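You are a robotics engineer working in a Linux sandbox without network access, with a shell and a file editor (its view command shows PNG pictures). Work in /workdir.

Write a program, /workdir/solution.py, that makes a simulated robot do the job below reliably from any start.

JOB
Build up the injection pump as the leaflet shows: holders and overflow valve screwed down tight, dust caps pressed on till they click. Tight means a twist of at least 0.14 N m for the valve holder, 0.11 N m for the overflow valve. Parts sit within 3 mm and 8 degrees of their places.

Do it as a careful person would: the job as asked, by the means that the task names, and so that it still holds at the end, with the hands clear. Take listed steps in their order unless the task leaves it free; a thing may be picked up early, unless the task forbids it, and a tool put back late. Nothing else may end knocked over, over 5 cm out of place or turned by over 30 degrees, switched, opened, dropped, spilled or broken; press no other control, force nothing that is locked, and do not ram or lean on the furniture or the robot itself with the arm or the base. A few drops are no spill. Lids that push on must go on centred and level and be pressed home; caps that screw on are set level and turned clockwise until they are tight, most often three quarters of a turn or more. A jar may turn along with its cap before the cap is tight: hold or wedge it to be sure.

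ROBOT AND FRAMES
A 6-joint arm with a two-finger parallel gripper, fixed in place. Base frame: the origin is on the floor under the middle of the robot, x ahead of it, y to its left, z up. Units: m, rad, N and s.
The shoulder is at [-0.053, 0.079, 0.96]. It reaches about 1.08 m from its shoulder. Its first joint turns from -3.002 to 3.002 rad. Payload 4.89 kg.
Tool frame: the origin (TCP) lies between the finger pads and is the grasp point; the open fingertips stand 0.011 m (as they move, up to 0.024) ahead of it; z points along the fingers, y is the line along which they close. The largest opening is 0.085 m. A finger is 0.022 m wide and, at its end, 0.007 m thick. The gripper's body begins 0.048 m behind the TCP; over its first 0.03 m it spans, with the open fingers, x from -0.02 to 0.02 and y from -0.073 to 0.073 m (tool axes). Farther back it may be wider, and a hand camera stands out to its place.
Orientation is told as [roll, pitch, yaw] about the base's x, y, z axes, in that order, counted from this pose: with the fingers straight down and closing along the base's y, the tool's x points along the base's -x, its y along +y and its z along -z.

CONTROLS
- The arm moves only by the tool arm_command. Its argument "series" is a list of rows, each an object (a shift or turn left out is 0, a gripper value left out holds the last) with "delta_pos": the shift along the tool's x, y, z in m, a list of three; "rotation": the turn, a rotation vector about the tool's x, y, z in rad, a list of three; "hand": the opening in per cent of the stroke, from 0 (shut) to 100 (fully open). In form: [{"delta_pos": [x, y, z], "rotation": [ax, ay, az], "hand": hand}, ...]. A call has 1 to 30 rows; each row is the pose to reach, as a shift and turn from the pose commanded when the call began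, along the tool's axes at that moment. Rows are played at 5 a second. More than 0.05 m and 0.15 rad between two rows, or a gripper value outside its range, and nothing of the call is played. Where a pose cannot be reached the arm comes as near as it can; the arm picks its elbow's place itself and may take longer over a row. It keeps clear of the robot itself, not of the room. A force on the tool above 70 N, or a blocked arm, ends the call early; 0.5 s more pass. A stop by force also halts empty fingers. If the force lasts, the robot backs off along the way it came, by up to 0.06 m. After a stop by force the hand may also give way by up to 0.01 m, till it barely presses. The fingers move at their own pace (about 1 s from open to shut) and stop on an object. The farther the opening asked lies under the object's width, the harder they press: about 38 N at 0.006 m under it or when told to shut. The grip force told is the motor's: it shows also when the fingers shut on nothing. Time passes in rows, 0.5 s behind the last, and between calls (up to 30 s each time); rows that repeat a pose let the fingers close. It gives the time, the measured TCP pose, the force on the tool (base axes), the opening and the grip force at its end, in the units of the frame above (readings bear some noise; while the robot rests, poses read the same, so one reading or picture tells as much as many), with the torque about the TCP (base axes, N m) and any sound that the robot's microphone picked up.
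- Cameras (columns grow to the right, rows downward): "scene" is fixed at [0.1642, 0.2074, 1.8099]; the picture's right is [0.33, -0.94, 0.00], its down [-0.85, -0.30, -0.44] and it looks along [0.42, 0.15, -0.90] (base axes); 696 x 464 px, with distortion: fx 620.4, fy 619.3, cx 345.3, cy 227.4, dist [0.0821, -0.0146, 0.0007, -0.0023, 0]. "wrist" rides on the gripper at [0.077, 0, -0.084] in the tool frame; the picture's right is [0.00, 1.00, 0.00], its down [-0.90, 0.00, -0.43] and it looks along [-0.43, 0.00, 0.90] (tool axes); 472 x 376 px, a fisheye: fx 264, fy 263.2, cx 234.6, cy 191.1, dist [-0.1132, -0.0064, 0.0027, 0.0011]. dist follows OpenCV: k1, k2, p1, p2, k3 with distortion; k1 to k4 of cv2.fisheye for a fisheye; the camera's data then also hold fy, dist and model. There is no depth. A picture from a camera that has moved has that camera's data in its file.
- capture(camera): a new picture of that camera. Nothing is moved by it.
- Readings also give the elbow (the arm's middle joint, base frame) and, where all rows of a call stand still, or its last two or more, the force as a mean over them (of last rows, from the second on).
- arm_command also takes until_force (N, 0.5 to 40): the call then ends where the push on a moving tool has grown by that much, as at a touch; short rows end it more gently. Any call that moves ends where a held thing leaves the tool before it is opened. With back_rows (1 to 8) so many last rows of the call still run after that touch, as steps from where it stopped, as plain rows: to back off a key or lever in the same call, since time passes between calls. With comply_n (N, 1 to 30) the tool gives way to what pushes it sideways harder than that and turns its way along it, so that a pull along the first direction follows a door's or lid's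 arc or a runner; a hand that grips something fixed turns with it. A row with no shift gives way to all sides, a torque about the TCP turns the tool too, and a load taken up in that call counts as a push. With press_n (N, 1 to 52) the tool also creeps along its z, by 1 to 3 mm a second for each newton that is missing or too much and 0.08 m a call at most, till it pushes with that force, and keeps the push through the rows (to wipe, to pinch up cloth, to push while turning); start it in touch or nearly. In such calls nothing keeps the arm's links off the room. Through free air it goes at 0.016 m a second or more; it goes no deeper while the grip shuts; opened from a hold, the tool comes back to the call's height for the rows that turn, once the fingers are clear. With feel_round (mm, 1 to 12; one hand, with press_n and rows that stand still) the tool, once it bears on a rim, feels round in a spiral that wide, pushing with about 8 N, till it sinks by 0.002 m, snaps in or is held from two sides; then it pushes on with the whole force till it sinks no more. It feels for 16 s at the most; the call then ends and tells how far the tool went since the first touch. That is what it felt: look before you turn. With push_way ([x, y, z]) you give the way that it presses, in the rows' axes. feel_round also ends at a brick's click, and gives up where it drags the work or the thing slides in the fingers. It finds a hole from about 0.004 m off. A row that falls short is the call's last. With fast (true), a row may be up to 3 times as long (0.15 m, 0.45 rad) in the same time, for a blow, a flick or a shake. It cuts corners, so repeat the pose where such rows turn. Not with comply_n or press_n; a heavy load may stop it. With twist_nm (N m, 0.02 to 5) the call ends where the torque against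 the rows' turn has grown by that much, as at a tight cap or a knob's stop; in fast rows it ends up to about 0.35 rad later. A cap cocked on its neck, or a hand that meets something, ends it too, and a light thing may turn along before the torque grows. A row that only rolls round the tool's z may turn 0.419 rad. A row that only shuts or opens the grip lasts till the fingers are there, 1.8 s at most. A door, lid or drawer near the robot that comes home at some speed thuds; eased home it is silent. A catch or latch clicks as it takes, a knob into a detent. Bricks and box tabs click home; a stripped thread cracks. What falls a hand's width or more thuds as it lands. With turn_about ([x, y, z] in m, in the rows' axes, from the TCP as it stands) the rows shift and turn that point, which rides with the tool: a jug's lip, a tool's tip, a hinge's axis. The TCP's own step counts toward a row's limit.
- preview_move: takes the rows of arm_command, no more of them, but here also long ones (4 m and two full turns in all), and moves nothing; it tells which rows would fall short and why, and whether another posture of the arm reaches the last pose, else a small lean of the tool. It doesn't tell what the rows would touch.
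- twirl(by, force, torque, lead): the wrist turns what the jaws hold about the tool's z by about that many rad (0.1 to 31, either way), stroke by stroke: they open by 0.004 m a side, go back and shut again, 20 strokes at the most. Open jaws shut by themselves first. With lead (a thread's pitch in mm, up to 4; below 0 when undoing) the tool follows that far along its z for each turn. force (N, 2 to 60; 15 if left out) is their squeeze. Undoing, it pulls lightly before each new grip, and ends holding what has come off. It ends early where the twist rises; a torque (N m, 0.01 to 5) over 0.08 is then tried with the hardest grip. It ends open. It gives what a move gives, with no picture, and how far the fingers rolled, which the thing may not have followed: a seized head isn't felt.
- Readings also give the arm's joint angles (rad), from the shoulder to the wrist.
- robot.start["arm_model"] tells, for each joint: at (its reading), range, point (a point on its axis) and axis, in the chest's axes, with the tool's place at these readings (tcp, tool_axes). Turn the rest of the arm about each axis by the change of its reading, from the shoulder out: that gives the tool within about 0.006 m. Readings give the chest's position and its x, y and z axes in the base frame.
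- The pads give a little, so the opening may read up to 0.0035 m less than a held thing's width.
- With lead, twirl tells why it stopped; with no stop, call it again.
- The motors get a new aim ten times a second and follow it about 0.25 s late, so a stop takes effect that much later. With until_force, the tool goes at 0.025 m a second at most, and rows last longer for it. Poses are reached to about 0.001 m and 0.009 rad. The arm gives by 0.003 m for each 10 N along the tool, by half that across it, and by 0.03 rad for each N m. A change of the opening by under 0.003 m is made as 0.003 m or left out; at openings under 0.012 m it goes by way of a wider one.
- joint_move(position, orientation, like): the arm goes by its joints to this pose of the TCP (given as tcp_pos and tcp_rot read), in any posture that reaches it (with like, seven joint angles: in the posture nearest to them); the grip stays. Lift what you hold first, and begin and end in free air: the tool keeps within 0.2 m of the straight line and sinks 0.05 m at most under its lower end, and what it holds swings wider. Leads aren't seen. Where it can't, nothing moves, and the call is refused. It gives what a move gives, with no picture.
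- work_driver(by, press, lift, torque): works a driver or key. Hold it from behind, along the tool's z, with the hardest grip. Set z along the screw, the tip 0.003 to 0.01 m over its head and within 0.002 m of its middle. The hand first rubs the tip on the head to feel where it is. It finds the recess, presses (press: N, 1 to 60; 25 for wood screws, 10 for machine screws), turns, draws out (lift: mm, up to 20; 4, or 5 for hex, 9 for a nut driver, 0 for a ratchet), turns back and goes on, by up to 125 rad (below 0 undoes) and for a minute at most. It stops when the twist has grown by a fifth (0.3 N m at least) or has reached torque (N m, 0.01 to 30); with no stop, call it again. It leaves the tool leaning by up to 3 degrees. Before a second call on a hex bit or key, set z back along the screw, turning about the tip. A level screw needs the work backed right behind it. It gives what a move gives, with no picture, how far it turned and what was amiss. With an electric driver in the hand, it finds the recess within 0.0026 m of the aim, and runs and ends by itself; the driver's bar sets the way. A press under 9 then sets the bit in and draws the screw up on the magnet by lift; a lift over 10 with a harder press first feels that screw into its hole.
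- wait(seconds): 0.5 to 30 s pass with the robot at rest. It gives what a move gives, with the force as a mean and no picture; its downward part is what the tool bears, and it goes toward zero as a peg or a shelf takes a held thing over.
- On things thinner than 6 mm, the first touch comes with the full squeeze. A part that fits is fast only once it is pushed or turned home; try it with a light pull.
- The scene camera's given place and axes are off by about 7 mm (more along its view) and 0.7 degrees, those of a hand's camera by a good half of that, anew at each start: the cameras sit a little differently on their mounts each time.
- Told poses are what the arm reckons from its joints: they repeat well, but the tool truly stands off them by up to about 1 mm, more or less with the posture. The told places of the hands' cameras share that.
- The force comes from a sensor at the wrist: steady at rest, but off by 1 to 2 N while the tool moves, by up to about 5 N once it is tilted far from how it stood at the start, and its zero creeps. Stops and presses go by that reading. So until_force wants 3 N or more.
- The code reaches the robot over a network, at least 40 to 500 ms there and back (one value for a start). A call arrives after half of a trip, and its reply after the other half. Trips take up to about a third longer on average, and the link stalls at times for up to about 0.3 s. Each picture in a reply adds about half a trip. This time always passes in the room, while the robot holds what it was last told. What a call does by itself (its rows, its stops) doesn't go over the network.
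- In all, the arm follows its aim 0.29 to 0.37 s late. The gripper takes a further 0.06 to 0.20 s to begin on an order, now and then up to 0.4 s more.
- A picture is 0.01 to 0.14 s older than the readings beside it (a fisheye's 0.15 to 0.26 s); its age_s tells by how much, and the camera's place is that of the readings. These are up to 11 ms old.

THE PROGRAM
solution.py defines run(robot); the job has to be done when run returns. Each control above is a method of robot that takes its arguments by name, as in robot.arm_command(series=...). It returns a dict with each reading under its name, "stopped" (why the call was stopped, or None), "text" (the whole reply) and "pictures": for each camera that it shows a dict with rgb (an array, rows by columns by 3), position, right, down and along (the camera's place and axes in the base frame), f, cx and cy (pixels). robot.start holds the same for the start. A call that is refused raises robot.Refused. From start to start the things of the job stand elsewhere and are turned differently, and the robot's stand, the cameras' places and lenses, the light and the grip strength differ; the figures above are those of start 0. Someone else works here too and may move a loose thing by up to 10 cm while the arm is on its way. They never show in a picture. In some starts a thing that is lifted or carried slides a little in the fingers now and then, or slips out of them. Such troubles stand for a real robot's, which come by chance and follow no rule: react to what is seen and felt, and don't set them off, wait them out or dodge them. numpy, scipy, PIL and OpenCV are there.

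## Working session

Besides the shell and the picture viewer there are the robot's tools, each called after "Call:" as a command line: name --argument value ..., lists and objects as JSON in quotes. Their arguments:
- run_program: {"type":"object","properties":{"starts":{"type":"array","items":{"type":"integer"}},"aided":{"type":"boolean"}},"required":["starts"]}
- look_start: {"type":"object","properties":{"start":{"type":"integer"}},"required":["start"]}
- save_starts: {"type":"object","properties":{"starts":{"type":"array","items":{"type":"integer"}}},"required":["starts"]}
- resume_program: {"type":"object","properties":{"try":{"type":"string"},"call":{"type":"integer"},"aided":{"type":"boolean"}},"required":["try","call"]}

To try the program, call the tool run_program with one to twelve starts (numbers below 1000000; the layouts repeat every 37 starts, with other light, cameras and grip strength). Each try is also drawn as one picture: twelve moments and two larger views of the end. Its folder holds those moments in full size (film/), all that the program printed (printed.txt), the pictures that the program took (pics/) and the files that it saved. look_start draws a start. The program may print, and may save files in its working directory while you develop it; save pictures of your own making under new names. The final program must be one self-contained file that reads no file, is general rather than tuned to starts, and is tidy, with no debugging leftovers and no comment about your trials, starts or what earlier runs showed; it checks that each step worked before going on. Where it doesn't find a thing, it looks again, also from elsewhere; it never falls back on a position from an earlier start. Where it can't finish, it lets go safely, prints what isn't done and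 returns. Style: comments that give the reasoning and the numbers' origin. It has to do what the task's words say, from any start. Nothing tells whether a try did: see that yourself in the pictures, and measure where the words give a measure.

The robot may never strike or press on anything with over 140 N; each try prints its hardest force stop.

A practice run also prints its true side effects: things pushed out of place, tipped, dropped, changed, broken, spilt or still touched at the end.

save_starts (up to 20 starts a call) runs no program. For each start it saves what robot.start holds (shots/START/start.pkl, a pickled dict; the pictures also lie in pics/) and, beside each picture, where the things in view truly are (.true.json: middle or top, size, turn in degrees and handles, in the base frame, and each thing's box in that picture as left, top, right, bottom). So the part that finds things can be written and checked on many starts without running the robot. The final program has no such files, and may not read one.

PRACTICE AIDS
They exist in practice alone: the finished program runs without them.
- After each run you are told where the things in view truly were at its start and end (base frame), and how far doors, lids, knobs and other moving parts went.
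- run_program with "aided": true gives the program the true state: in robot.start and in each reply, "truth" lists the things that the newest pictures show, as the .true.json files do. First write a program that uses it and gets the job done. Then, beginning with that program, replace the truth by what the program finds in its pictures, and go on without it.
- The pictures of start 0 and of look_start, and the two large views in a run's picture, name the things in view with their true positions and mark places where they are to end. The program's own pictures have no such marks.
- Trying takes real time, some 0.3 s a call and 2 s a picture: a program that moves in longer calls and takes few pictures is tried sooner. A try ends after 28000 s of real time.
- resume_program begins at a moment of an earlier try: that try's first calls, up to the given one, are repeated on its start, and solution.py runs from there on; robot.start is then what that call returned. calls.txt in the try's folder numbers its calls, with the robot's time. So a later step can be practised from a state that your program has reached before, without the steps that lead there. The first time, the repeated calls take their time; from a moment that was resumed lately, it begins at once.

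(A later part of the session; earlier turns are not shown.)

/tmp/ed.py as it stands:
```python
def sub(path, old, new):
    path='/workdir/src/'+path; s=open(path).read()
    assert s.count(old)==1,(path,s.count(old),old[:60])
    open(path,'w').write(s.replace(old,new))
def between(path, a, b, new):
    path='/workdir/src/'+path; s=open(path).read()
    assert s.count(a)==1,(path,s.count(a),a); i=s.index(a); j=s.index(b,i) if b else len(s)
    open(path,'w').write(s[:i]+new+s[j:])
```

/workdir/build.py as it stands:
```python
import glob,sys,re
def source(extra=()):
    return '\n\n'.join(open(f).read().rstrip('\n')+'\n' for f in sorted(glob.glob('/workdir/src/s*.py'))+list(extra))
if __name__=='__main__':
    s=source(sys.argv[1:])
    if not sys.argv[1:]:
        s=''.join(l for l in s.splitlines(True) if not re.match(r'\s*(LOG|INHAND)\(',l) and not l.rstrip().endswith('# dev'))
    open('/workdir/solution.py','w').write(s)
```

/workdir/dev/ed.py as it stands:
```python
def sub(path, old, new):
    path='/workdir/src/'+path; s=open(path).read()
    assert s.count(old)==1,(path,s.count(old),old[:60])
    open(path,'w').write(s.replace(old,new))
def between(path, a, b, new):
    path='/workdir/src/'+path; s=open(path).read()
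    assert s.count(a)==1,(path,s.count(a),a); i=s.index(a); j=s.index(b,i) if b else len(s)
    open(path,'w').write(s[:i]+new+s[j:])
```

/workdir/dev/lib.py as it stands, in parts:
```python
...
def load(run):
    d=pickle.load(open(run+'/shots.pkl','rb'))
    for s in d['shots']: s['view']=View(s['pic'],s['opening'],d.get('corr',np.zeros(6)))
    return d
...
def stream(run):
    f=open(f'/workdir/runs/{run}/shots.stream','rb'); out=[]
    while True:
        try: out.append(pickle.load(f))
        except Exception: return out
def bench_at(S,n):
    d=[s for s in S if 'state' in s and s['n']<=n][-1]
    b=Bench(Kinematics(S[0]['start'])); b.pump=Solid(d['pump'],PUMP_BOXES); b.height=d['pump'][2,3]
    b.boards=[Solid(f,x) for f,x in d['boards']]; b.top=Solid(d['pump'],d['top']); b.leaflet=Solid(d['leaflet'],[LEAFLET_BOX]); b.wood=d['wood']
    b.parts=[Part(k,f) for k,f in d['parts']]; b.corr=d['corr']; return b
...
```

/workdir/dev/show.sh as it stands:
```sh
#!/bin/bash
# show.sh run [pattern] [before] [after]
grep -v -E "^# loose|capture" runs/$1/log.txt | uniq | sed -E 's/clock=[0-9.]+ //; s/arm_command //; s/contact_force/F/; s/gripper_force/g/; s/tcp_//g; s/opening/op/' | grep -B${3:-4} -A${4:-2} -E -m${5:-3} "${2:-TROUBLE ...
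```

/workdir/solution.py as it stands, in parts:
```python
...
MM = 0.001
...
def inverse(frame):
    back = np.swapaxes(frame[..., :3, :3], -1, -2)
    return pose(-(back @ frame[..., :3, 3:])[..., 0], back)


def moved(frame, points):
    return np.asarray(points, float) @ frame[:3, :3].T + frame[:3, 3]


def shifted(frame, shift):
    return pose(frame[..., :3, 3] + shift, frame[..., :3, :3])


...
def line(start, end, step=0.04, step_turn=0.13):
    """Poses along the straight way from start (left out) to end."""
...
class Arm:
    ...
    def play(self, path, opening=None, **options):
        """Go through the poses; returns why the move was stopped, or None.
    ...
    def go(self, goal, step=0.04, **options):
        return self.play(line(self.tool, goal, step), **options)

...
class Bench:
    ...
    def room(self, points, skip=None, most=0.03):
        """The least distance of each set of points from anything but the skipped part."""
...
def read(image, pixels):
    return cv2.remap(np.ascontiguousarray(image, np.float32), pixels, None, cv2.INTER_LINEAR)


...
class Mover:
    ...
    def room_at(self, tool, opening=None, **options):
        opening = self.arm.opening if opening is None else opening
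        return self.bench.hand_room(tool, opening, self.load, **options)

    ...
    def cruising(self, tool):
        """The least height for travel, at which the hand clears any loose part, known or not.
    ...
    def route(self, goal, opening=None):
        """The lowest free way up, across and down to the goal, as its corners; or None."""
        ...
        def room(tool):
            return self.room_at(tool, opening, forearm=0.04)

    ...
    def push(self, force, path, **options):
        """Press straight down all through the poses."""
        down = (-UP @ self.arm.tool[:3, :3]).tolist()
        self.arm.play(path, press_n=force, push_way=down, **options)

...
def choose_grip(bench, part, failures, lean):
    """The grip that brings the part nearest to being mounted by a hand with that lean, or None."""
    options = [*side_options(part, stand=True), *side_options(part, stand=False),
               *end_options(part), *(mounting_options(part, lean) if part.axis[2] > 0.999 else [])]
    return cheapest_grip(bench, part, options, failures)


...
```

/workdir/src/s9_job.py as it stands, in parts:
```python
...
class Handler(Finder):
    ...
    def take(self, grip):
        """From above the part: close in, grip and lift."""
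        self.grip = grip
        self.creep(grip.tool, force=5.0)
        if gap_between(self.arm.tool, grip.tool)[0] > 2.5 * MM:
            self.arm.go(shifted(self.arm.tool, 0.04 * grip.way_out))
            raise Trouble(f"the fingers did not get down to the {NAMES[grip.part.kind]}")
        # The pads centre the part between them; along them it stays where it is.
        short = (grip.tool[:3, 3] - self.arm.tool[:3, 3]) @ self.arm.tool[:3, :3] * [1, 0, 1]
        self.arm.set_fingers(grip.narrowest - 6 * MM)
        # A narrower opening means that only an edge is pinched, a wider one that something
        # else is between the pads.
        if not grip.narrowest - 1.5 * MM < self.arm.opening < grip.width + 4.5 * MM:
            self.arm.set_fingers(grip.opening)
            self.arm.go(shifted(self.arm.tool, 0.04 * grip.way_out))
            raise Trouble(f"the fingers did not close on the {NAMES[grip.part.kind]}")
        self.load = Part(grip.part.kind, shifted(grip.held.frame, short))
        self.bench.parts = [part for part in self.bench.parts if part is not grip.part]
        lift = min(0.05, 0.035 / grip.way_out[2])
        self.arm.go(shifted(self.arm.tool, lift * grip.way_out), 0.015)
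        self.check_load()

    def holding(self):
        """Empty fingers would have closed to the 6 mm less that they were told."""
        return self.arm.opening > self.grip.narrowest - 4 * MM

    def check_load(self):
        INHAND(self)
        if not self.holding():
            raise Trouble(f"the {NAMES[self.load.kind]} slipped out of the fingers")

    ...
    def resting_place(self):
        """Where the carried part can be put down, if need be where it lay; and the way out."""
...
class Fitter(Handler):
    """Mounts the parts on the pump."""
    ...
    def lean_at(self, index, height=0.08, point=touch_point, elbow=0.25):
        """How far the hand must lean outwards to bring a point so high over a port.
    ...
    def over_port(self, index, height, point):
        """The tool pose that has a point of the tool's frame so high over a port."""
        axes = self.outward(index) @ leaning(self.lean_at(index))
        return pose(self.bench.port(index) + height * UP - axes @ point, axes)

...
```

Call:
resume_program --try "014_start70" --call 129

```text
start 70: the program ran to its end; ended at 409 s after 56 calls; force stops 0; side effects: ip valve2 is still touched; picture: runs/016_start70/film.png
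truly, at the start (base frame, m): delivery valve middle [0.621, 0.49, 0.755], turned 24.0 degrees; delivery spring middle [0.603, 0.402, 0.75], turned 68.0 degrees; delivery valve middle [0.597, 0.733, 0.765], turned -177.0 degrees; delivery spring middle [0.631, 0.537, 0.75], turned 150.0 degrees; delivery valve middle [0.779, 0.271, 0.755], turned -63.0 degrees; delivery spring middle [0.627, 0.426, 0.75], turned 16.0 degrees; delivery valve middle [0.545, 0.43, 0.755], turned 138.0 degrees; delivery spring middle [0.471, 0.582, 0.75], turned -73.0 degrees; valve holder middle [0.688, 0.514, 0.76], turned -141.0 degrees; dust cap middle [0.86, 0.221, 0.749], turned 147.0 degrees; valve holder middle [0.779, 0.098, 0.753], turned -99.0 degrees; dust cap middle [0.682, 0.114, 0.758], turned -23.0 degrees; valve holder middle [0.571, 0.2, 0.752], turned -24.0 degrees; dust cap middle [0.883, 0.281, 0.749], turned 136.0 degrees; valve holder middle [0.553, 0.284, 0.752], turned 89.0 degrees; dust cap middle [0.609, 0.327, 0.749], turned -43.0 degrees
truly, at the end (base frame, m): delivery valve middle [0.762, 0.468, 0.853], turned 27.0 degrees; delivery spring middle [0.603, 0.402, 0.75], turned 68.0 degrees; delivery valve middle [0.774, 0.422, 0.853], turned 169.0 degrees; delivery spring middle [0.631, 0.537, 0.75], turned 150.0 degrees; delivery valve middle [0.655, 0.366, 0.791], turned -140.0 degrees; delivery spring middle [0.627, 0.426, 0.75], turned 16.0 degrees; delivery valve middle [0.752, 0.515, 0.853], turned 144.0 degrees; delivery spring middle [0.471, 0.582, 0.75], turned -73.0 degrees; valve holder middle [0.688, 0.514, 0.76], turned -141.0 degrees; dust cap middle [0.86, 0.221, 0.749], turned 147.0 degrees; valve holder middle [0.779, 0.098, 0.753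], turned -99.0 degrees; dust cap middle [0.682, 0.114, 0.758], turned -23.0 degrees; valve holder middle [0.571, 0.2, 0.752], turned -24.0 degrees; dust cap middle [0.883, 0.281, 0.749], turned 136.0 degrees; valve holder middle [0.553, 0.284, 0.752], turned 89.0 degrees; dust cap middle [0.609, 0.327, 0.749], turned -43.0 degrees
[array([169., -19.,   8.])]
[array([  49., -130.,    7.])]
[array([  49., -129.,   15.])]
held for mounting
real 95 cpu 12 rss 189
```

```bash
cd /workdir && bash dev/show.sh 016_start70 "# drag" 1 16 1 | sed -E 's/\[-?[0-9.e-]{12,}, [^]]*\]//'; grep "press_n\|, 5, \[" runs/016_start70/log.txt | sed -E 's/\[-?[0-9.e-]{12,}, [^]]*\]//' | cut -c1-250
```

```text
# inspected valve [0.7898 0.2768 0.7471] tilt 90
# drag [ 0.042   0.7059 -0.7071] [-0.0224 -0.0112 -0.    ] [-0.0227 -0.382   0.9239]
7 [14] [(1, 0.0)] -> pos=[0.7632, 0.1975, 0.7992] rot=[0.243, -0.099, -1.194] F=[-0.5, -0.6, 0.8] op=0.0 g=32.6
8 [16] [(14, None)] -> pos=[0.7769, 0.2398, 0.8492] rot=[0.789, -0.002, -0.059] F=[-0.7, -3.0, 0.5] op=0.0 g=32.8
9 [17] [(2, None)] -> pos=[0.777, 0.2409, 0.8231] rot=[0.789, 0.0, -0.061] F=[-0.4, -2.9, 0.3] op=0.0 g=32.3
10 [20] [(23, None), 4.0] -> pos=[0.7785, 0.259, 0.7762] rot=[0.78, 0.0, -0.059] F=[-0.8, -2.6, 0.5] op=0.0 g=32.0
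11 [24] [(18, None), 5, [0.0, -0.7032794192004101, 0.7109135380122775]] -> pos=[0.7573, 0.2481, 0.7747] rot=[0.784, -0.003, -0.061] F=[0.8, -1.9, 4.3] op=0.0 g=32.3
12 [25] [(2, None)] -> pos=[0.7555, 0.2286, 0.8186] rot=[0.78, 0.0, -0.061] F=[-1.1, -2.1, 0.4] op=0.0 g=32.4
13 [27] [(16, 30.0)] -> pos=[0.7908, 0.1879, 0.8493] rot=[0.002, -0.002, -1.565] F=[-0.4, -0.1, 0.2] op=0.03 g=0.0
14 [28] [(3, None)] -> pos=[0.7897, 0.1877, 0.8067] rot=[-0.005, -0.002, -1.572] F=[-0.9, -0.4, 0.4] op=0.03 g=0.1
16 [30] [(8, 30.0)] -> pos=[0.7652, 0.1974, 0.8496] rot=[0.248, -0.096, -1.194] F=[-0.3, -0.4, 0.2] op=0.03 g=0.1
17 [31] [(3, None)] -> pos=[0.7649, 0.1966, 0.7949] rot=[0.241, -0.092, -1.185] F=[-0.6, -0.1, 1.1] op=0.03 g=0.1
# inspected valve [0.7699 0.2648 0.7464] tilt 90
# grip valve 10.3 [-0.3827  0.     -0.9239] [ 0.3178  0.2132 -0.9239] 14.8 26.8 [-0.162  -0.1087  0.9808]
19 [36] [(17, 26.8)] -> pos=[0.7511, 0.2529, 0.8492] rot=[-0.009, -0.391, 0.593] F=[-0.4, -2.2, 0.3] op=0.0268 g=0.0
20 [36] [(3, None)] -> pos=[0.7507, 0.2519, 0.8164] rot=[0.0, -0.396, 0.588] F=[-0.7, -0.8, 0.8] op=0.0268 g=0.1
# has_moved valve known 1.00 here 0.61 max 0.61 [1. 0. 0.]
22 [40] [(23, None), 5.0] -> pos=[0.7587, 0.2581, 0.7676] rot=[0.004, -0.389, 0.586] F=[-0.4, -1.0, 0.6] op=0.0268 g=0.2
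11 [24] arm_command [(18, None), 5, [0.0, -0.7032794192004101, 0.7109135380122775]] -> clock=309.5 tcp_pos=[0.7573, 0.2481, 0.7747] tcp_rot=[0.784, -0.003, -0.061] contact_force=[0.8, -1.9, 4.3] opening=0.0 gripper_force=32.3
```

```bash
cd /workdir && export OMP_NUM_THREADS=1 OPENBLAS_NUM_THREADS=1 && cat > /tmp/e10.py <<'EOF'
exec(open('/workdir/dev/ed.py').read())
sub('s9_job.py','''        lift = min(0.05, 0.035 / grip.way_out[2])
        self.arm.go(shifted(self.arm.tool, lift * grip.way_out), 0.015)
        self.check_load()
''','''        self.arm.play(self.way_up())
        self.check_load()

    def way_up(self):
        """Poses that lift the part by 35 mm. A falling part can bounce twice that far aside, so
        near the bench's edge they slant inwards as soon as there is room."""
        tool, top = self.arm.tool, self.bench.top
        up = min(0.05, 0.035 / self.grip.way_out[2]) * self.grip.way_out
        place = moved(inverse(top.frame) @ tool, self.load.middle)[:2]
        inward = top.frame[:3, :2] @ (place.clip(top.low[:2] + 0.09, top.high[:2] - 0.09) - place)
        for share in (0.3, 0.6) if inward.any() else ():
            corner = shifted(tool, share * up)
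            slant = line(corner, shifted(tool, up + inward), 0.01)
            if all(self.room_at(step) > 7 * MM for step in slant):
                return [*line(tool, corner, 0.015), corner, *slant]
        return line(tool, shifted(tool, up), 0.015)
''')
EOF
python3 /tmp/e10.py; cat > dev/t46.py <<'EOF'
exec(open('/workdir/dev/lib.py').read())
class FA: pass
for run in sorted(os.path.basename(p) for p in glob.glob('/workdir/runs/014*'))[int(sys.argv[1])::2]:
    S=stream(run); b=bench_at(S,[s['n'] for s in S if 'state' in s][0]); F=b.pump.frame; txt=[]
    m=Fitter.__new__(Fitter); m.kinematics=b.kinematics; m.bench=b; m.arm=FA(); m.failures=[]
    for kind in ('valve','spring','holder','overflow','cap'):
        for p in [p for p in b.parts if p.kind==kind]:
            q=moved(inverse(F),p.middle); edge=min(q[1]-b.top.low[1],q[0]-b.top.low[0],b.top.high[0]-q[0])
            g=choose_grip(b,p,[],m.lean_at(0)) if edge<0.06 else None
            b.parts.remove(p)
            if g is None: continue
            m.load=g.held; m.grip=g; m.arm.opening=g.width; m.arm.tool=g.tool
            W=m.way_up(); m.arm.tool=W[-1]; d=np.hypot(*(W[-1]-g.tool)[:2,3])
            if g.mounts:
                above=m.over_port(1,0.03,g.held.frame[:3,3]); front=shifted(above,-0.11*F[:3,1]); front[2,3]=m.cruising(front); ok=m.route(front) is not None
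            else: ok=m.resting_place()[0] is not g.tool
            txt.append(f"{kind[0]}{edge*1000:.0f}+{d*1000:.0f}{'' if ok else '!X'}")
    print(run,' '.join(txt),flush=True)
EOF
(python3 dev/t46.py 0 & python3 dev/t46.py 1; wait); python3 build.py; python3 dev/lint.py; awk 'length>100 {print FNR": "length": "$0}' solution.py
```

```text
014_start65 v42+48 v39+51 s46+44 h33+57 h35+55 o18+72
014_start67 h16+74 c41+49
014_start66 v40+50 h16+74 o14+0
014_start68 s34+56 o16+74 c31+59
014_start70 v50+40 s15+75 h22+0 h19+71 o56+34
014_start74 v45+0 h47+0 h42+48
014_start76 s45+45
014_start81 s59+31 o43+47
014_start72 v26+64 s48+42 h33+0 o49+41 c31+59
014_start75 o10+80 c44+46
014_start77 h12+78
014_start86 v55+35 s52+38 o26+64 c50+40 c12+78
unused globals ['run']
unused methods []
unused attrs set()
unknown self attrs set()
2139 lines
1966: 105:             self.push(8, [self.arm.tool] * 5, feel_round=3)      # it bears on a rim: feel for the way in
```

```bash
cd /workdir && export OMP_NUM_THREADS=1 OPENBLAS_NUM_THREADS=1 && cat > /tmp/e11.py <<'EOF'
exec(open('/workdir/dev/ed.py').read())
between('s9_job.py','    def way_up(self):','    def holding(self):','''    def way_up(self):
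        """Poses that lift the part by 35 mm. A falling part can bounce twice that far aside, so
        near the bench's edge they first lead inwards, as low as there is room."""
        tool, top = self.arm.tool, self.bench.top
        up = min(0.05, 0.035 / self.grip.way_out[2]) * self.grip.way_out
        place = moved(inverse(top.frame) @ tool, self.load.middle)[:2]
        inward = top.frame[:3, :2] @ (place.clip(top.low[:2] + 0.09, top.high[:2] - 0.09) - place)
        for first, second in itertools.combinations_with_replacement((0.3, 0.6, 1), 2):
            start, end, last = shifted(tool, [first * up, second * up + inward, up + inward])
            across = line(start, end, 0.01)
            if inward.any() and all(self.room_at(step) > 7 * MM for step in across):
                return [*line(tool, start, 0.015), start, *across, *line(end, last, 0.015)]
        return line(tool, shifted(tool, up), 0.015)

''')
sub('s9_job.py','''            self.push(8, [self.arm.tool] * 5, feel_round=3)      # it bears on a rim: feel for the way in
''','''            # The part bears on a rim, so the hand feels round for the way in.
            self.push(8, [self.arm.tool] * 5, feel_round=3)
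''')
EOF
python3 /tmp/e11.py; (python3 dev/t46.py 0 & python3 dev/t46.py 1; wait); python3 build.py; python3 dev/lint.py; awk 'length>100 {print FNR": "length": "$0}' solution.py; python3 build.py dev/rec2.py
```

```text
014_start65 v42+48 v39+51 s46+44 h33+57 h35+55 o18+72
014_start67 h16+74 c41+49
014_start66 v40+50 h16+74 o14+76
014_start68 s34+56 o16+74 c31+59
014_start70 v50+40 s15+75 h22+0 h19+71 o56+34
014_start74 v45+0 h47+0 h42+48
014_start76 s45+45
014_start81 s59+31 o43+47
014_start72 v26+64 s48+42 h33+0 o49+41 c31+59
014_start75 o10+80 c44+46
014_start77 h12+78
014_start86 v55+35 s52+38 o26+64 c50+40 c12+78
unused globals ['run']
unused methods []
unused attrs set()
unknown self attrs set()
2140 lines
```

Call:
run_program --starts '[107,102,123,78,79,82,83,84,85,87,89,90]'

```text
start 107: the program ran to its end; ended at 1750 s after 625 calls; force stops 0; side effects: none; picture: runs/017_start107/film.png
truly, at the start (base frame, m): delivery valve middle [0.621, 0.49, 0.755], turned 24.0 degrees; delivery spring middle [0.603, 0.402, 0.75], turned 68.0 degrees; delivery valve middle [0.597, 0.733, 0.765], turned -177.0 degrees; delivery spring middle [0.631, 0.537, 0.75], turned 150.0 degrees; delivery valve middle [0.779, 0.271, 0.755], turned -63.0 degrees; delivery spring middle [0.627, 0.426, 0.75], turned 16.0 degrees; delivery valve middle [0.545, 0.43, 0.755], turned 138.0 degrees; delivery spring middle [0.471, 0.582, 0.75], turned -73.0 degrees; valve holder middle [0.688, 0.514, 0.76], turned -141.0 degrees; dust cap middle [0.86, 0.221, 0.749], turned 147.0 degrees; valve holder middle [0.779, 0.098, 0.753], turned -99.0 degrees; dust cap middle [0.682, 0.114, 0.758], turned -23.0 degrees; valve holder middle [0.571, 0.2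, 0.752], turned -24.0 degrees; dust cap middle [0.883, 0.281, 0.749], turned 136.0 degrees; valve holder middle [0.553, 0.284, 0.752], turned 89.0 degrees; dust cap middle [0.609, 0.327, 0.749], turned -43.0 degrees
truly, at the end (base frame, m): valve holder middle [0.751, 0.515, 0.87], turned -81.0 degrees; dust cap middle [0.774, 0.422, 0.889], turned 178.0 degrees; valve holder middle [0.785, 0.375, 0.87], turned -94.0 degrees; dust cap middle [0.785, 0.375, 0.889], turned 4.0 degrees; valve holder middle [0.774, 0.422, 0.87], turned -120.0 degrees; dust cap middle [0.751, 0.515, 0.889], turned 145.0 degrees; valve holder middle [0.763, 0.469, 0.87], turned 24.0 degrees; dust cap middle [0.763, 0.469, 0.889], turned -25.0 degrees; overflow valve middle [0.797, 0.327, 0.866], turned 87.0 degrees; leaflet middle [1.031, 0.47, 0.873], turned -68.0 degrees; parts board middle [0.683, 0.132, 0.748], turned -74.0 degrees
dust cap 1: the dust cap did not go in
The pump is built up.
real 1858 cpu 96 rss 268

start 102: the program ran to its end; ended at 1679 s after 591 calls; force stops 0; side effects: none; picture: runs/017_start102/film.png
truly, at the start (base frame, m): delivery valve middle [0.643, 0.335, 0.755], turned 69.0 degrees; delivery spring middle [0.736, 0.337, 0.75], turned 152.0 degrees; delivery valve middle [0.653, 0.46, 0.755], turned -97.0 degrees; delivery spring middle [0.61, 0.266, 0.75], turned -8.0 degrees; delivery valve middle [0.665, 0.521, 0.755], turned -156.0 degrees; delivery spring middle [0.64, 0.159, 0.75], turned 72.0 degrees; delivery valve middle [0.715, 0.293, 0.755], turned 41.0 degrees; delivery spring middle [0.74, 0.398, 0.76], turned 32.0 degrees; valve holder middle [0.57, 0.158, 0.752], turned 119.0 degrees; dust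 cap middle [0.68, 0.178, 0.749], turned 108.0 degrees; valve holder middle [0.726, 0.133, 0.752], turned -20.0 degrees; dust cap middle [0.65, 0.232, 0.749], turned -112.0 degrees; valve holder middle [0.545, 0.049, 0.752], turned 39.0 degrees; dust cap middle [0.529, -0.169, 0.749], turned -22.0 degrees; valve holder middle [0.667, -0.09, 0.762], turned -104.0 degrees; dust cap middle [0.675, 0.126, 0.749], turned -156.0 degrees
truly, at the end (base frame, m): valve holder middle [0.83, 0.226, 0.87], turned 74.0 degrees; dust cap middle [0.83, 0.226, 0.889], turned 124.0 degrees; valve holder middle [0.842, 0.272, 0.87], turned -87.0 degrees; dust cap middle [0.819, 0.179, 0.889], turned -113.0 degrees; valve holder middle [0.819, 0.179, 0.87], turned -44.0 degrees; dust cap middle [0.807, 0.132, 0.889], turned 18.0 degrees; valve holder middle [0.807, 0.132, 0.87], turned 107.0 degrees; dust cap middle [0.842, 0.272, 0.889], turned -137.0 degrees; overflow valve middle [0.795, 0.084, 0.866], turned 87.0 degrees; leaflet middle [1.021, 0.028, 0.873], turned -121.0 degrees; parts board middle [0.619, -0.023, 0.748], turned -104.0 degrees
The pump is built up.
real 1739 cpu 69 rss 274

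start 123: the program ran to its end; ended at 1675 s after 591 calls; force stops 0; side effects: none; picture: runs/017_start123/film.png
truly, at the start (base frame, m): delivery valve middle [0.542, 0.676, 0.755], turned -74.0 degrees; delivery spring middle [0.558, 0.301, 0.75], turned -138.0 degrees; delivery valve middle [0.648, 0.692, 0.755], turned 37.0 degrees; delivery spring middle [0.515, 0.346, 0.75], turned -46.0 degrees; delivery valve middle [0.577, 0.362, 0.755], turned 31.0 degrees; delivery valve middle [0.735, 0.511, 0.755], turned -12.0 degrees; delivery spring middle [0.709, 0.592, 0.75], turned -114.0 degrees; valve holder middle [0.619, 0.287, 0.752], turned 38.0 degrees; dust cap middle [0.507, 0.247, 0.749], turned -8.0 degrees; valve holder middle [0.67, 0.304, 0.76], turned -32.0 degrees; dust cap middle [0.516, -0.068, 0.758], turned -47.0 degrees; valve holder middle [0.623, -0.034, 0.762], turned -144.0 degrees; dust cap middle [0.742, -0.065, 0.749], turned -4.0 degrees; valve holder middle [0.617, 0.188, 0.752], turned -57.0 degrees; dust cap middle [0.455, 0.035, 0.749], turned 29.0 degrees; overflow valve middle [0.479, 0.175, 0.749], turned 12.0 degrees
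truly, at the end (base frame, m): valve holder middle [0.732, 0.303, 0.87], turned -152.0 degrees; dust cap middle [0.732, 0.303, 0.889], turned 1.0 degrees; valve holder middle [0.735, 0.351, 0.87], turned 107.0 degrees; dust cap middle [0.725, 0.207, 0.889], turned 0.0 degrees; valve holder middle [0.725, 0.207, 0.87], turned 144.0 degrees; dust cap middle [0.735, 0.351, 0.889], turned 37.0 degrees; valve holder middle [0.729, 0.255, 0.87], turned -112.0 degrees; dust cap middle [0.729, 0.255, 0.889], turned 65.0 degrees; overflow valve middle [0.722, 0.157, 0.866], turned -8.0 degrees; leaflet middle [0.99, 0.152, 0.873], turned -104.0 degrees; parts board middle [0.567, 0.022, 0.748], turned -94.0 degrees
The pump is built up.
real 1728 cpu 78 rss 277

start 78: the program ran to its end; ended at 1783 s after 656 calls; force stops 0; side effects: none; picture: runs/017_start78/film.png
truly, at the start (base frame, m): delivery valve middle [0.843, 0.156, 0.755], turned -100.0 degrees; delivery spring middle [0.87, 0.467, 0.76], turned 57.0 degrees; delivery valve middle [0.802, 0.592, 0.755], turned 79.0 degrees; delivery spring middle [0.745, 0.223, 0.75], turned 1.0 degrees; delivery valve middle [0.784, 0.197, 0.755], turned 45.0 degrees; delivery spring middle [1.045, 0.385, 0.75], turned 134.0 degrees; delivery valve middle [0.65, 0.028, 0.755], turned 5.0 degrees; delivery spring middle [0.844, 0.111, 0.75], turned 6.0 degrees; valve holder middle [0.719, 0.301, 0.752], turned 141.0 degrees; dust cap middle [0.797, 0.135, 0.749], turned -29.0 degrees; valve holder middle [0.71, -0.176, 0.762], turned -45.0 degrees; dust cap middle [0.819, 0.247, 0.749], turned -178.0 degrees; valve holder middle [0.718, 0.082, 0.752], turned -96.0 degrees; dust cap middle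 [0.713, 0.14, 0.749], turned -98.0 degrees; valve holder middle [0.647, -0.039, 0.752], turned 6.0 degrees; dust cap middle [0.909, -0.086, 0.749], turned 106.0 degrees
truly, at the end (base frame, m): valve holder middle [0.941, 0.177, 0.87], turned 74.0 degrees; dust cap middle [0.931, 0.13, 0.889], turned -21.0 degrees; valve holder middle [0.921, 0.083, 0.87], turned -13.0 degrees; dust cap middle [0.941, 0.177, 0.889], turned 161.0 degrees; valve holder middle [0.951, 0.224, 0.87], turned -161.0 degrees; dust cap middle [0.921, 0.083, 0.889], turned -93.0 degrees; valve holder middle [0.931, 0.13, 0.87], turned 18.0 degrees; dust cap middle [0.951, 0.224, 0.889], turned -180.0 degrees; overflow valve middle [0.911, 0.034, 0.866], turned 162.0 degrees; parts board middle [0.739, -0.079, 0.748], turned -102.0 degrees; leaflet middle [1.22, 0.21, 0.873], turned -98.0 degrees; parts board middle [0.856, 0.407, 0.749], turned -101.0 degrees
dust cap 2: the dust cap is no longer where it was
The pump is built up.
real 1838 cpu 80 rss 266

start 79: the program ran to its end; ended at 1710 s after 661 calls; force stops 0; side effects: none; picture: runs/017_start79/film.png
truly, at the start (base frame, m): delivery valve middle [0.568, 0.537, 0.755], turned 107.0 degrees; delivery spring middle [0.597, 0.692, 0.76], turned -4.0 degrees; delivery valve middle [0.603, 0.579, 0.755], turned 60.0 degrees; delivery spring middle [0.652, 0.809, 0.76], turned 58.0 degrees; delivery valve middle [0.625, 0.517, 0.755], turned -41.0 degrees; delivery spring middle [0.646, 0.87, 0.75], turned -169.0 degrees; delivery valve middle [0.672, 0.493, 0.755], turned -70.0 degrees; delivery spring middle [0.547, 0.465, 0.75], turned -5.0 degrees; valve holder middle [0.613, 0.14,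 0.752], turned -177.0 degrees; dust cap middle [0.603, 0.471, 0.749], turned 58.0 degrees; valve holder middle [0.626, 0.205, 0.754], turned 92.0 degrees; dust cap middle [0.667, 0.388, 0.749], turned 100.0 degrees; valve holder middle [0.71, 0.021, 0.752], turned -97.0 degrees; dust cap middle [0.649, 0.583, 0.749], turned 172.0 degrees; valve holder middle [0.716, 0.262, 0.762], turned 126.0 degrees; dust cap middle [0.583, 0.394, 0.749], turned -58.0 degrees
truly, at the end (base frame, m): valve holder middle [0.773, 0.506, 0.87], turned -145.0 degrees; dust cap middle [0.773, 0.506, 0.889], turned 63.0 degrees; valve holder middle [0.763, 0.553, 0.87], turned 102.0 degrees; dust cap middle [0.753, 0.6, 0.889], turned 124.0 degrees; valve holder middle [0.782, 0.459, 0.87], turned -156.0 degrees; dust cap middle [0.763, 0.553, 0.889], turned -180.0 degrees; valve holder middle [0.753, 0.6, 0.87], turned 160.0 degrees; dust cap middle [0.782, 0.459, 0.889], turned -56.0 degrees; overflow valve middle [0.793, 0.41, 0.866], turned 93.0 degrees; leaflet middle [1.07, 0.568, 0.873], turned -81.0 degrees; parts board middle [0.72, 0.182, 0.748], turned -67.0 degrees; parts board middle [0.597, 0.721, 0.749], turned -87.0 degrees
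overflow valve: the overflow valve slipped out of the fingers
The pump is built up.
real 1823 cpu 88 rss 266

start 82: the program ran to its end; ended at 1903 s after 937 calls; force stops 0; side effects: none; picture: runs/017_start82/film.png
truly, at the start (base frame, m): delivery valve middle [0.61, 0.238, 0.755], turned 16.0 degrees; delivery spring middle [0.778, 0.462, 0.75], turned -166.0 degrees; delivery valve middle [0.532, 0.272, 0.755], turned -36.0 degrees; delivery spring middle [0.601, 0.587, 0.76], turned -55.0 degrees; delivery valve middle [0.703, 0.455, 0.747], turned 95.0 degrees; delivery spring middle [0.747, 0.606, 0.75], turned 158.0 degrees; delivery valve middle [0.519, 0.228, 0.755], turned 68.0 degrees; delivery spring middle [0.65, 0.291, 0.75], turned -106.0 degrees; valve holder middle [0.596, 0.303, 0.752], turned -122.0 degrees; dust cap middle [0.664, 0.255, 0.748], turned 86.0 degrees; valve holder middle [0.607, -0.151, 0.762], turned 172.0 degrees; dust cap middle [0.52, -0.088, 0.758], turned -78.0 degrees; valve holder middle [0.544, 0.141, 0.752], turned -94.0 degrees; dust cap middle [0.459, -0.048, 0.749], turned -55.0 degrees; valve holder middle [0.525, 0.049, 0.762], turned 33.0 degrees; dust cap middle [0.591, 0.173, 0.749], turned 145.0 degrees
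truly, at the end (base frame, m): delivery valve middle [0.74, 0.302, 0.853], turned 25.0 degrees; delivery spring middle [0.778, 0.462, 0.75], turned -166.0 degrees; delivery valve middle [0.735, 0.254, 0.853], turned -31.0 degrees; delivery spring middle [0.601, 0.587, 0.76], turned -55.0 degrees; delivery valve middle [0.649, 0.28, 0.747], turned 53.0 degrees; delivery spring middle [0.747, 0.606, 0.75], turned 158.0 degrees; delivery valve middle [0.731, 0.206, 0.853], turned 71.0 degrees; delivery spring middle [0.664, 0.284, 0.745], turned -127.0 degrees; valve holder middle [0.603, 0.229, 0.763], turned -180.0 degrees; dust cap middle [0.664, 0.255, 0.748], turned 86.0 degrees; valve holder middle [0.607, -0.151, 0.762], turned 172.0 degrees; dust cap middle [0.52, -0.088, 0.758], turned -78.0 degrees; valve holder middle [0.544, 0.141, 0.752], turned -94.0 degrees; dust cap middle [0.459, -0.048, 0.749], turned -55.0 degrees; valve holder middle [0.525, 0.049, 0.762], turned 33.0 degrees; dust cap middle [0.591, 0.173, 0.749], turned 145.0 degrees
delivery valve 4: the arm did not get to its goal (stopped in row 19: the held thing left the tool; the commanded pose is now the measured one)
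delivery valve 4: there is no room to take the delivery valve
Stopping: too many attempts went wrong with the delivery valve 4.
Not done: delivery valve 4, spring 1, spring 2, spring 3, spring 4, valve holder 1, valve holder 2, valve holder 3, valve holder 4, overflow valve, dust cap 1, dust cap 2, dust cap 3, dust cap 4.
real 2192 cpu 550 rss 282

start 83: the program ran to its end; ended at 1635 s after 737 calls; force stops 0; side effects: none; picture: runs/017_start83/film.png
truly, at the start (base frame, m): delivery valve middle [0.593, 0.669, 0.755], turned -163.0 degrees; delivery spring middle [0.714, 0.453, 0.75], turned 16.0 degrees; delivery valve middle [0.721, 0.49, 0.755], turned 118.0 degrees; delivery spring middle [0.69, 0.53, 0.76], turned -71.0 degrees; delivery valve middle [0.685, 0.812, 0.755], turned -99.0 degrees; delivery spring middle [0.663, 0.304, 0.75], turned -166.0 degrees; delivery valve middle [0.69, 0.635, 0.765], turned -43.0 degrees; valve holder middle [0.618, 0.356, 0.752], turned 112.0 degrees; dust cap middle [0.626, 0.007, 0.749], turned 149.0 degrees; valve holder middle [0.776, 0.406, 0.76], turned -157.0 degrees; dust cap middle [0.907, 0.125, 0.749], turned -52.0 degrees; valve holder middle [0.696, -0.073, 0.752], turned 51.0 degrees; dust cap middle [0.672, 0.366, 0.749], turned -62.0 degrees; valve holder middle [0.788, 0.215, 0.752], turned -154.0 degrees; dust cap middle [0.738, 0.341, 0.749], turned 44.0 degrees; overflow valve middle [0.599, 0.229, 0.749], turned 29.0 degrees
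truly, at the end (base frame, m): delivery valve middle [0.839, 0.349, 0.853], turned 175.0 degrees; delivery spring middle [0.836, 0.396, 0.864], turned 13.0 degrees; delivery valve middle [0.833, 0.445, 0.853], turned 127.0 degrees; delivery spring middle [0.839, 0.349, 0.864], turned -77.0 degrees; delivery valve middle [0.842, 0.302, 0.853], turned -122.0 degrees; delivery spring middle [0.833, 0.446, 0.864], turned -151.0 degrees; delivery valve middle [0.836, 0.397, 0.853], turned -48.0 degrees; delivery spring middle [0.891, 0.593, 0.75], turned 88.0 degrees; valve holder middle [0.618, 0.356, 0.752], turned 112.0 degrees; dust cap middle [0.626, 0.007, 0.749], turned 149.0 degrees; valve holder middle [0.776, 0.406, 0.76], turned -157.0 degrees; dust cap middle [0.907, 0.125, 0.749], turned -52.0 degrees; valve holder middle [0.696, -0.073, 0.752], turned 51.0 degrees; dust cap middle [0.672, 0.366, 0.749], turned -62.0 degrees; valve holder middle [0.788, 0.215, 0.752], turned -154.0 degrees; dust cap middle [0.738, 0.341, 0.749], turned 44.0 degrees
spring 4: there is no room to take the spring
Stopping: too many attempts went wrong with the spring 4.
Not done: spring 4, valve holder 1, valve holder 2, valve holder 3, valve holder 4, overflow valve, dust cap 1, dust cap 2, dust cap 3, dust cap 4.
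real 2066 cpu 578 rss 294

start 84: the program ran to its end; ended at 1647 s after 590 calls; force stops 0; side effects: none; picture: runs/017_start84/film.png
truly, at the start (base frame, m): delivery valve middle [0.694, 0.306, 0.755], turned -177.0 degrees; delivery spring middle [0.706, 0.152, 0.75], turned 41.0 degrees; delivery valve middle [0.655, 0.582, 0.747], turned -4.0 degrees; delivery spring middle [0.628, 0.32, 0.75], turned 63.0 degrees; delivery valve middle [0.848, 0.434, 0.755], turned 84.0 degrees; delivery spring middle [0.667, 0.607, 0.75], turned 177.0 degrees; delivery valve middle [0.707, 0.409, 0.765], turned -39.0 degrees; delivery spring middle [0.664, 0.155, 0.75], turned 85.0 degrees; valve holder middle [0.624, 0.024, 0.762], turned 137.0 degrees; dust cap middle [0.658, 0.292, 0.749], turned 90.0 degrees; valve holder middle [0.763, -0.082, 0.752], turned 112.0 degrees; dust cap middle [0.723, 0.213, 0.749], turned 39.0 degrees; valve holder middle [0.616, 0.176, 0.752], turned 175.0 degrees; dust cap middle [0.734, 0.255, 0.749], turned 36.0 degrees; valve holder middle [0.648, -0.25, 0.752], turned 41.0 degrees; dust cap middle [0.584, 0.243, 0.749], turned 103.0 degrees
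truly, at the end (base frame, m): valve holder middle [0.832, 0.265, 0.87], turned -78.0 degrees; dust cap middle [0.824, 0.169, 0.889], turned 88.0 degrees; valve holder middle [0.824, 0.169, 0.87], turned -133.0 degrees; dust cap middle [0.832, 0.265, 0.889], turned 58.0 degrees; valve holder middle [0.828, 0.217, 0.87], turned -171.0 degrees; dust cap middle [0.828, 0.217, 0.889], turned 53.0 degrees; valve holder middle [0.82, 0.121, 0.87], turned 52.0 degrees; dust cap middle [0.82, 0.121, 0.889], turned 98.0 degrees; overflow valve middle [0.816, 0.072, 0.866], turned -19.0 degrees; leaflet middle [1.054, 0.269, 0.873], turned -85.0 degrees; parts board middle [0.648, -0.031, 0.748], turned -97.0 degrees
The pump is built up.
real 1719 cpu 68 rss 274

start 85: the program ran to its end; ended at 2055 s after 706 calls; force stops 0; side effects: none; picture: runs/017_start85/film.png
truly, at the start (base frame, m): delivery valve middle [0.533, 0.652, 0.755], turned -31.0 degrees; delivery spring middle [0.529, 0.384, 0.75], turned -19.0 degrees; delivery spring middle [0.498, 0.435, 0.75], turned -167.0 degrees; delivery valve middle [0.537, 0.33, 0.755], turned 17.0 degrees; delivery spring middle [0.433, 0.304, 0.75], turned -30.0 degrees; delivery valve middle [0.478, 0.626, 0.765], turned 124.0 degrees; delivery spring middle [0.689, 0.623, 0.75], turned -173.0 degrees; valve holder middle [0.572, 0.478, 0.753], turned 47.0 degrees; dust cap middle [0.508, -0.074, 0.749], turned 137.0 degrees; valve holder middle [0.622, 0.055, 0.762], turned -55.0 degrees; dust cap middle [0.656, -0.066, 0.749], turned 34.0 degrees; valve holder middle [0.597, 0.278, 0.752], turned -176.0 degrees; dust cap middle [0.59, -0.081, 0.748], turned 40.0 degrees; valve holder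 middle [0.678, 0.053, 0.752], turned 48.0 degrees; dust cap middle [0.563, 0.022, 0.758], turned 93.0 degrees; overflow valve middle [0.467, 0.137, 0.751], turned 104.0 degrees
truly, at the end (base frame, m): valve holder middle [0.657, 0.41, 0.87], turned 114.0 degrees; dust cap middle [0.657, 0.41, 0.889], turned -159.0 degrees; valve holder middle [0.664, 0.363, 0.87], turned -24.0 degrees; dust cap middle [0.664, 0.363, 0.889], turned 48.0 degrees; valve holder middle [0.651, 0.458, 0.87], turned -17.0 degrees; dust cap middle [0.671, 0.315, 0.889], turned -44.0 degrees; valve holder middle [0.671, 0.315, 0.87], turned 0.0 degrees; dust cap middle [0.651, 0.458, 0.889], turned 146.0 degrees; overflow valve middle [0.678, 0.266, 0.866], turned -77.0 degrees; leaflet middle [0.867, 0.299, 0.873], turned -90.0 degrees; parts board middle [0.555, 0.101, 0.748], turned -82.0 degrees
spring 3: the arm did not get to its goal (stopped in row 7: the held thing left the tool; the commanded pose is now the measured one)
valve holder 4: the valve holder is no longer where it was
dust cap 2: the arm did not get to its goal (stopped in row 7: the held thing left the tool; the commanded pose is now the measured one)
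The pump is built up.
real 2095 cpu 92 rss 276

start 87: the program ran to its end; ended at 1736 s after 625 calls; force stops 0; side effects: none; picture: runs/017_start87/film.png
truly, at the start (base frame, m): delivery valve middle [0.541, 0.424, 0.755], turned -112.0 degrees; delivery spring middle [0.506, 0.352, 0.75], turned -155.0 degrees; delivery valve middle [0.636, 0.635, 0.747], turned -81.0 degrees; delivery spring middle [0.483, 0.467, 0.75], turned -80.0 degrees; delivery valve middle [0.595, 0.412, 0.755], turned 147.0 degrees; delivery spring middle [0.486, 0.741, 0.75], turned 31.0 degrees; delivery valve middle [0.637, 0.373, 0.755], turned -113.0 degrees; delivery spring middle [0.716, 0.556, 0.75], turned -72.0 degrees; valve holder middle [0.696, -0.11, 0.752], turned -14.0 degrees; dust cap middle [0.743, 0.095, 0.749], turned -20.0 degrees; valve holder middle [0.571, 0.345, 0.752], turned 18.0 degrees; dust cap middle [0.745, 0.026, 0.749], turned 84.0 degrees; valve holder middle [0.543, 0.039, 0.752], turned 130.0 degrees; dust cap middle [0.565, 0.231, 0.749], turned 120.0 degrees; valve holder middle [0.761, -0.069, 0.752], turned -105.0 degrees; dust cap middle [0.522, 0.221, 0.749], turned -101.0 degrees
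truly, at the end (base frame, m): valve holder middle [0.734, 0.38, 0.87], turned 79.0 degrees; dust cap middle [0.726, 0.427, 0.889], turned 11.0 degrees; valve holder middle [0.726, 0.427, 0.87], turned -122.0 degrees; dust cap middle [0.749, 0.285, 0.889], turned 123.0 degrees; valve holder middle [0.749, 0.285, 0.87], turned 79.0 degrees; dust cap middle [0.734, 0.38, 0.889], turned 134.0 degrees; valve holder middle [0.742, 0.332, 0.87], turned -109.0 degrees; dust cap middle [0.742, 0.332, 0.889], turned -90.0 degrees; overflow valve middle [0.757, 0.236, 0.866], turned -67.0 degrees; leaflet middle [0.956, 0.504, 0.873], turned -88.0 degrees; parts board middle [0.638, 0.068, 0.748], turned -81.0 degrees
valve holder 2: the valve holder slipped out of the fingers
The pump is built up.
real 1803 cpu 79 rss 271

start 89: the program ran to its end; ended at 2203 s after 863 calls; force stops 0; side effects: none; picture: runs/017_start89/film.png
truly, at the start (base frame, m): delivery valve middle [0.859, 0.477, 0.747], turned -114.0 degrees; delivery spring middle [0.816, 0.455, 0.76], turned 43.0 degrees; delivery valve middle [0.792, 0.521, 0.765], turned 92.0 degrees; delivery spring middle [0.566, 0.594, 0.75], turned -75.0 degrees; delivery valve middle [0.874, 0.505, 0.747], turned -114.0 degrees; delivery spring middle [0.589, 0.488, 0.75], turned -104.0 degrees; delivery valve middle [0.533, 0.217, 0.755], turned 124.0 degrees; delivery spring middle [0.638, 0.173, 0.75], turned 159.0 degrees; valve holder middle [0.477, -0.042, 0.752], turned -23.0 degrees; dust cap middle [0.54, 0.115, 0.749], turned 12.0 degrees; valve holder middle [0.674, -0.119, 0.752], turned 33.0 degrees; dust cap middle [0.556, -0.268, 0.749], turned 47.0 degrees; valve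 holder middle [0.487, 0.063, 0.752], turned 0.0 degrees; dust cap middle [0.739, -0.083, 0.749], turned -23.0 degrees; valve holder middle [0.605, 0.128, 0.752], turned -47.0 degrees; dust cap middle [0.57, 0.257, 0.749], turned 84.0 degrees
truly, at the end (base frame, m): valve holder middle [0.729, 0.105, 0.87], turned -47.0 degrees; dust cap middle [0.737, 0.152, 0.889], turned 25.0 degrees; valve holder middle [0.737, 0.152, 0.87], turned 18.0 degrees; dust cap middle [0.729, 0.105, 0.889], turned 104.0 degrees; valve holder middle [0.745, 0.2, 0.87], turned -85.0 degrees; dust cap middle [0.752, 0.247, 0.889], turned 12.0 degrees; valve holder middle [0.752, 0.247, 0.87], turned 120.0 degrees; dust cap middle [0.745, 0.2, 0.889], turned 85.0 degrees; overflow valve middle [0.722, 0.056, 0.866], turned -158.0 degrees; leaflet middle [0.972, 0.167, 0.873], turned -110.0 degrees; parts board middle [0.555, -0.066, 0.748], turned -99.0 degrees
delivery valve 3: the arm did not get to its goal (stopped in row 1: the held thing left the tool; the commanded pose is now the measured one)
delivery valve 3: the delivery valve slipped out of the fingers
delivery valve 4: the delivery valve slipped out of the fingers
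The pump is built up.
real 2202 cpu 108 rss 275

start 90: the program ran to its end; ended at 1626 s after 595 calls; force stops 0; side effects: none; picture: runs/017_start90/film.png
truly, at the start (base frame, m): delivery valve middle [0.774, -0.051, 0.755], turned -104.0 degrees; delivery spring middle [0.627, 0.082, 0.75], turned 123.0 degrees; delivery valve middle [0.713, -0.082, 0.755], turned -81.0 degrees; delivery spring middle [0.475, -0.355, 0.75], turned -152.0 degrees; delivery valve middle [0.66, 0.065, 0.755], turned 65.0 degrees; delivery spring middle [0.572, -0.185, 0.76], turned 132.0 degrees; delivery valve middle [0.528, -0.288, 0.755], turned 79.0 degrees; delivery spring middle [0.467, -0.219, 0.75], turned -88.0 degrees; valve holder middle [0.519, -0.484, 0.752], turned -88.0 degrees; dust cap middle [0.432, -0.463, 0.749], turned -75.0 degrees; valve holder middle [0.587, -0.423, 0.754], turned -105.0 degrees; dust cap middle [0.656, -0.684, 0.749], turned 15.0 degrees; valve holder middle [0.487, -0.417, 0.752], turned -100.0 degrees; dust cap middle [0.568, -0.298, 0.749], turned 86.0 degrees; valve holder middle [0.535, -0.755, 0.752], turned 92.0 degrees; dust cap middle [0.368, -0.786, 0.749], turned -16.0 degrees
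truly, at the end (base frame, m): valve holder middle [0.661, -0.445, 0.87], turned 45.0 degrees; dust cap middle [0.661, -0.445, 0.889], turned -51.0 degrees; valve holder middle [0.685, -0.352, 0.87], turned 53.0 degrees; dust cap middle [0.685, -0.352, 0.889], turned 46.0 degrees; valve holder middle [0.673, -0.398, 0.87], turned 126.0 degrees; dust cap middle [0.673, -0.398, 0.889], turned 98.0 degrees; valve holder middle [0.65, -0.491, 0.87], turned 42.0 degrees; dust cap middle [0.65, -0.491, 0.889], turned 20.0 degrees; overflow valve middle [0.637, -0.54, 0.866], turned 21.0 degrees; leaflet middle [0.854, -0.604, 0.873], turned -95.0 degrees; parts board middle [0.461, -0.646, 0.748], turned -104.0 degrees
The pump is built up.
real 1662 cpu 62 rss 273
```

```bash
cd /workdir && ls && ls runs | tail -15 && wc -l src/*
```

```text
build.py
dev
mont.py
pics
runs
shots
solution.py
src
src_bak1
src_bak2
src_bak3
src_bak4
start0
v
014_start86
015_start70
016_start70
017_start102
017_start107
017_start123
017_start78
017_start79
017_start82
017_start83
017_start84
017_start85
017_start87
017_start89
017_start90
    34 src/s0_head.py
   133 src/s1_geometry.py
   195 src/s2_arm.py
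   143 src/s3_things.py
    74 src/s4_view.py
   100 src/s5_pump.py
   422 src/s6_parts.py
   252 src/s7_moves.py
   241 src/s8_grips.py
   541 src/s9_job.py
  2135 total
```

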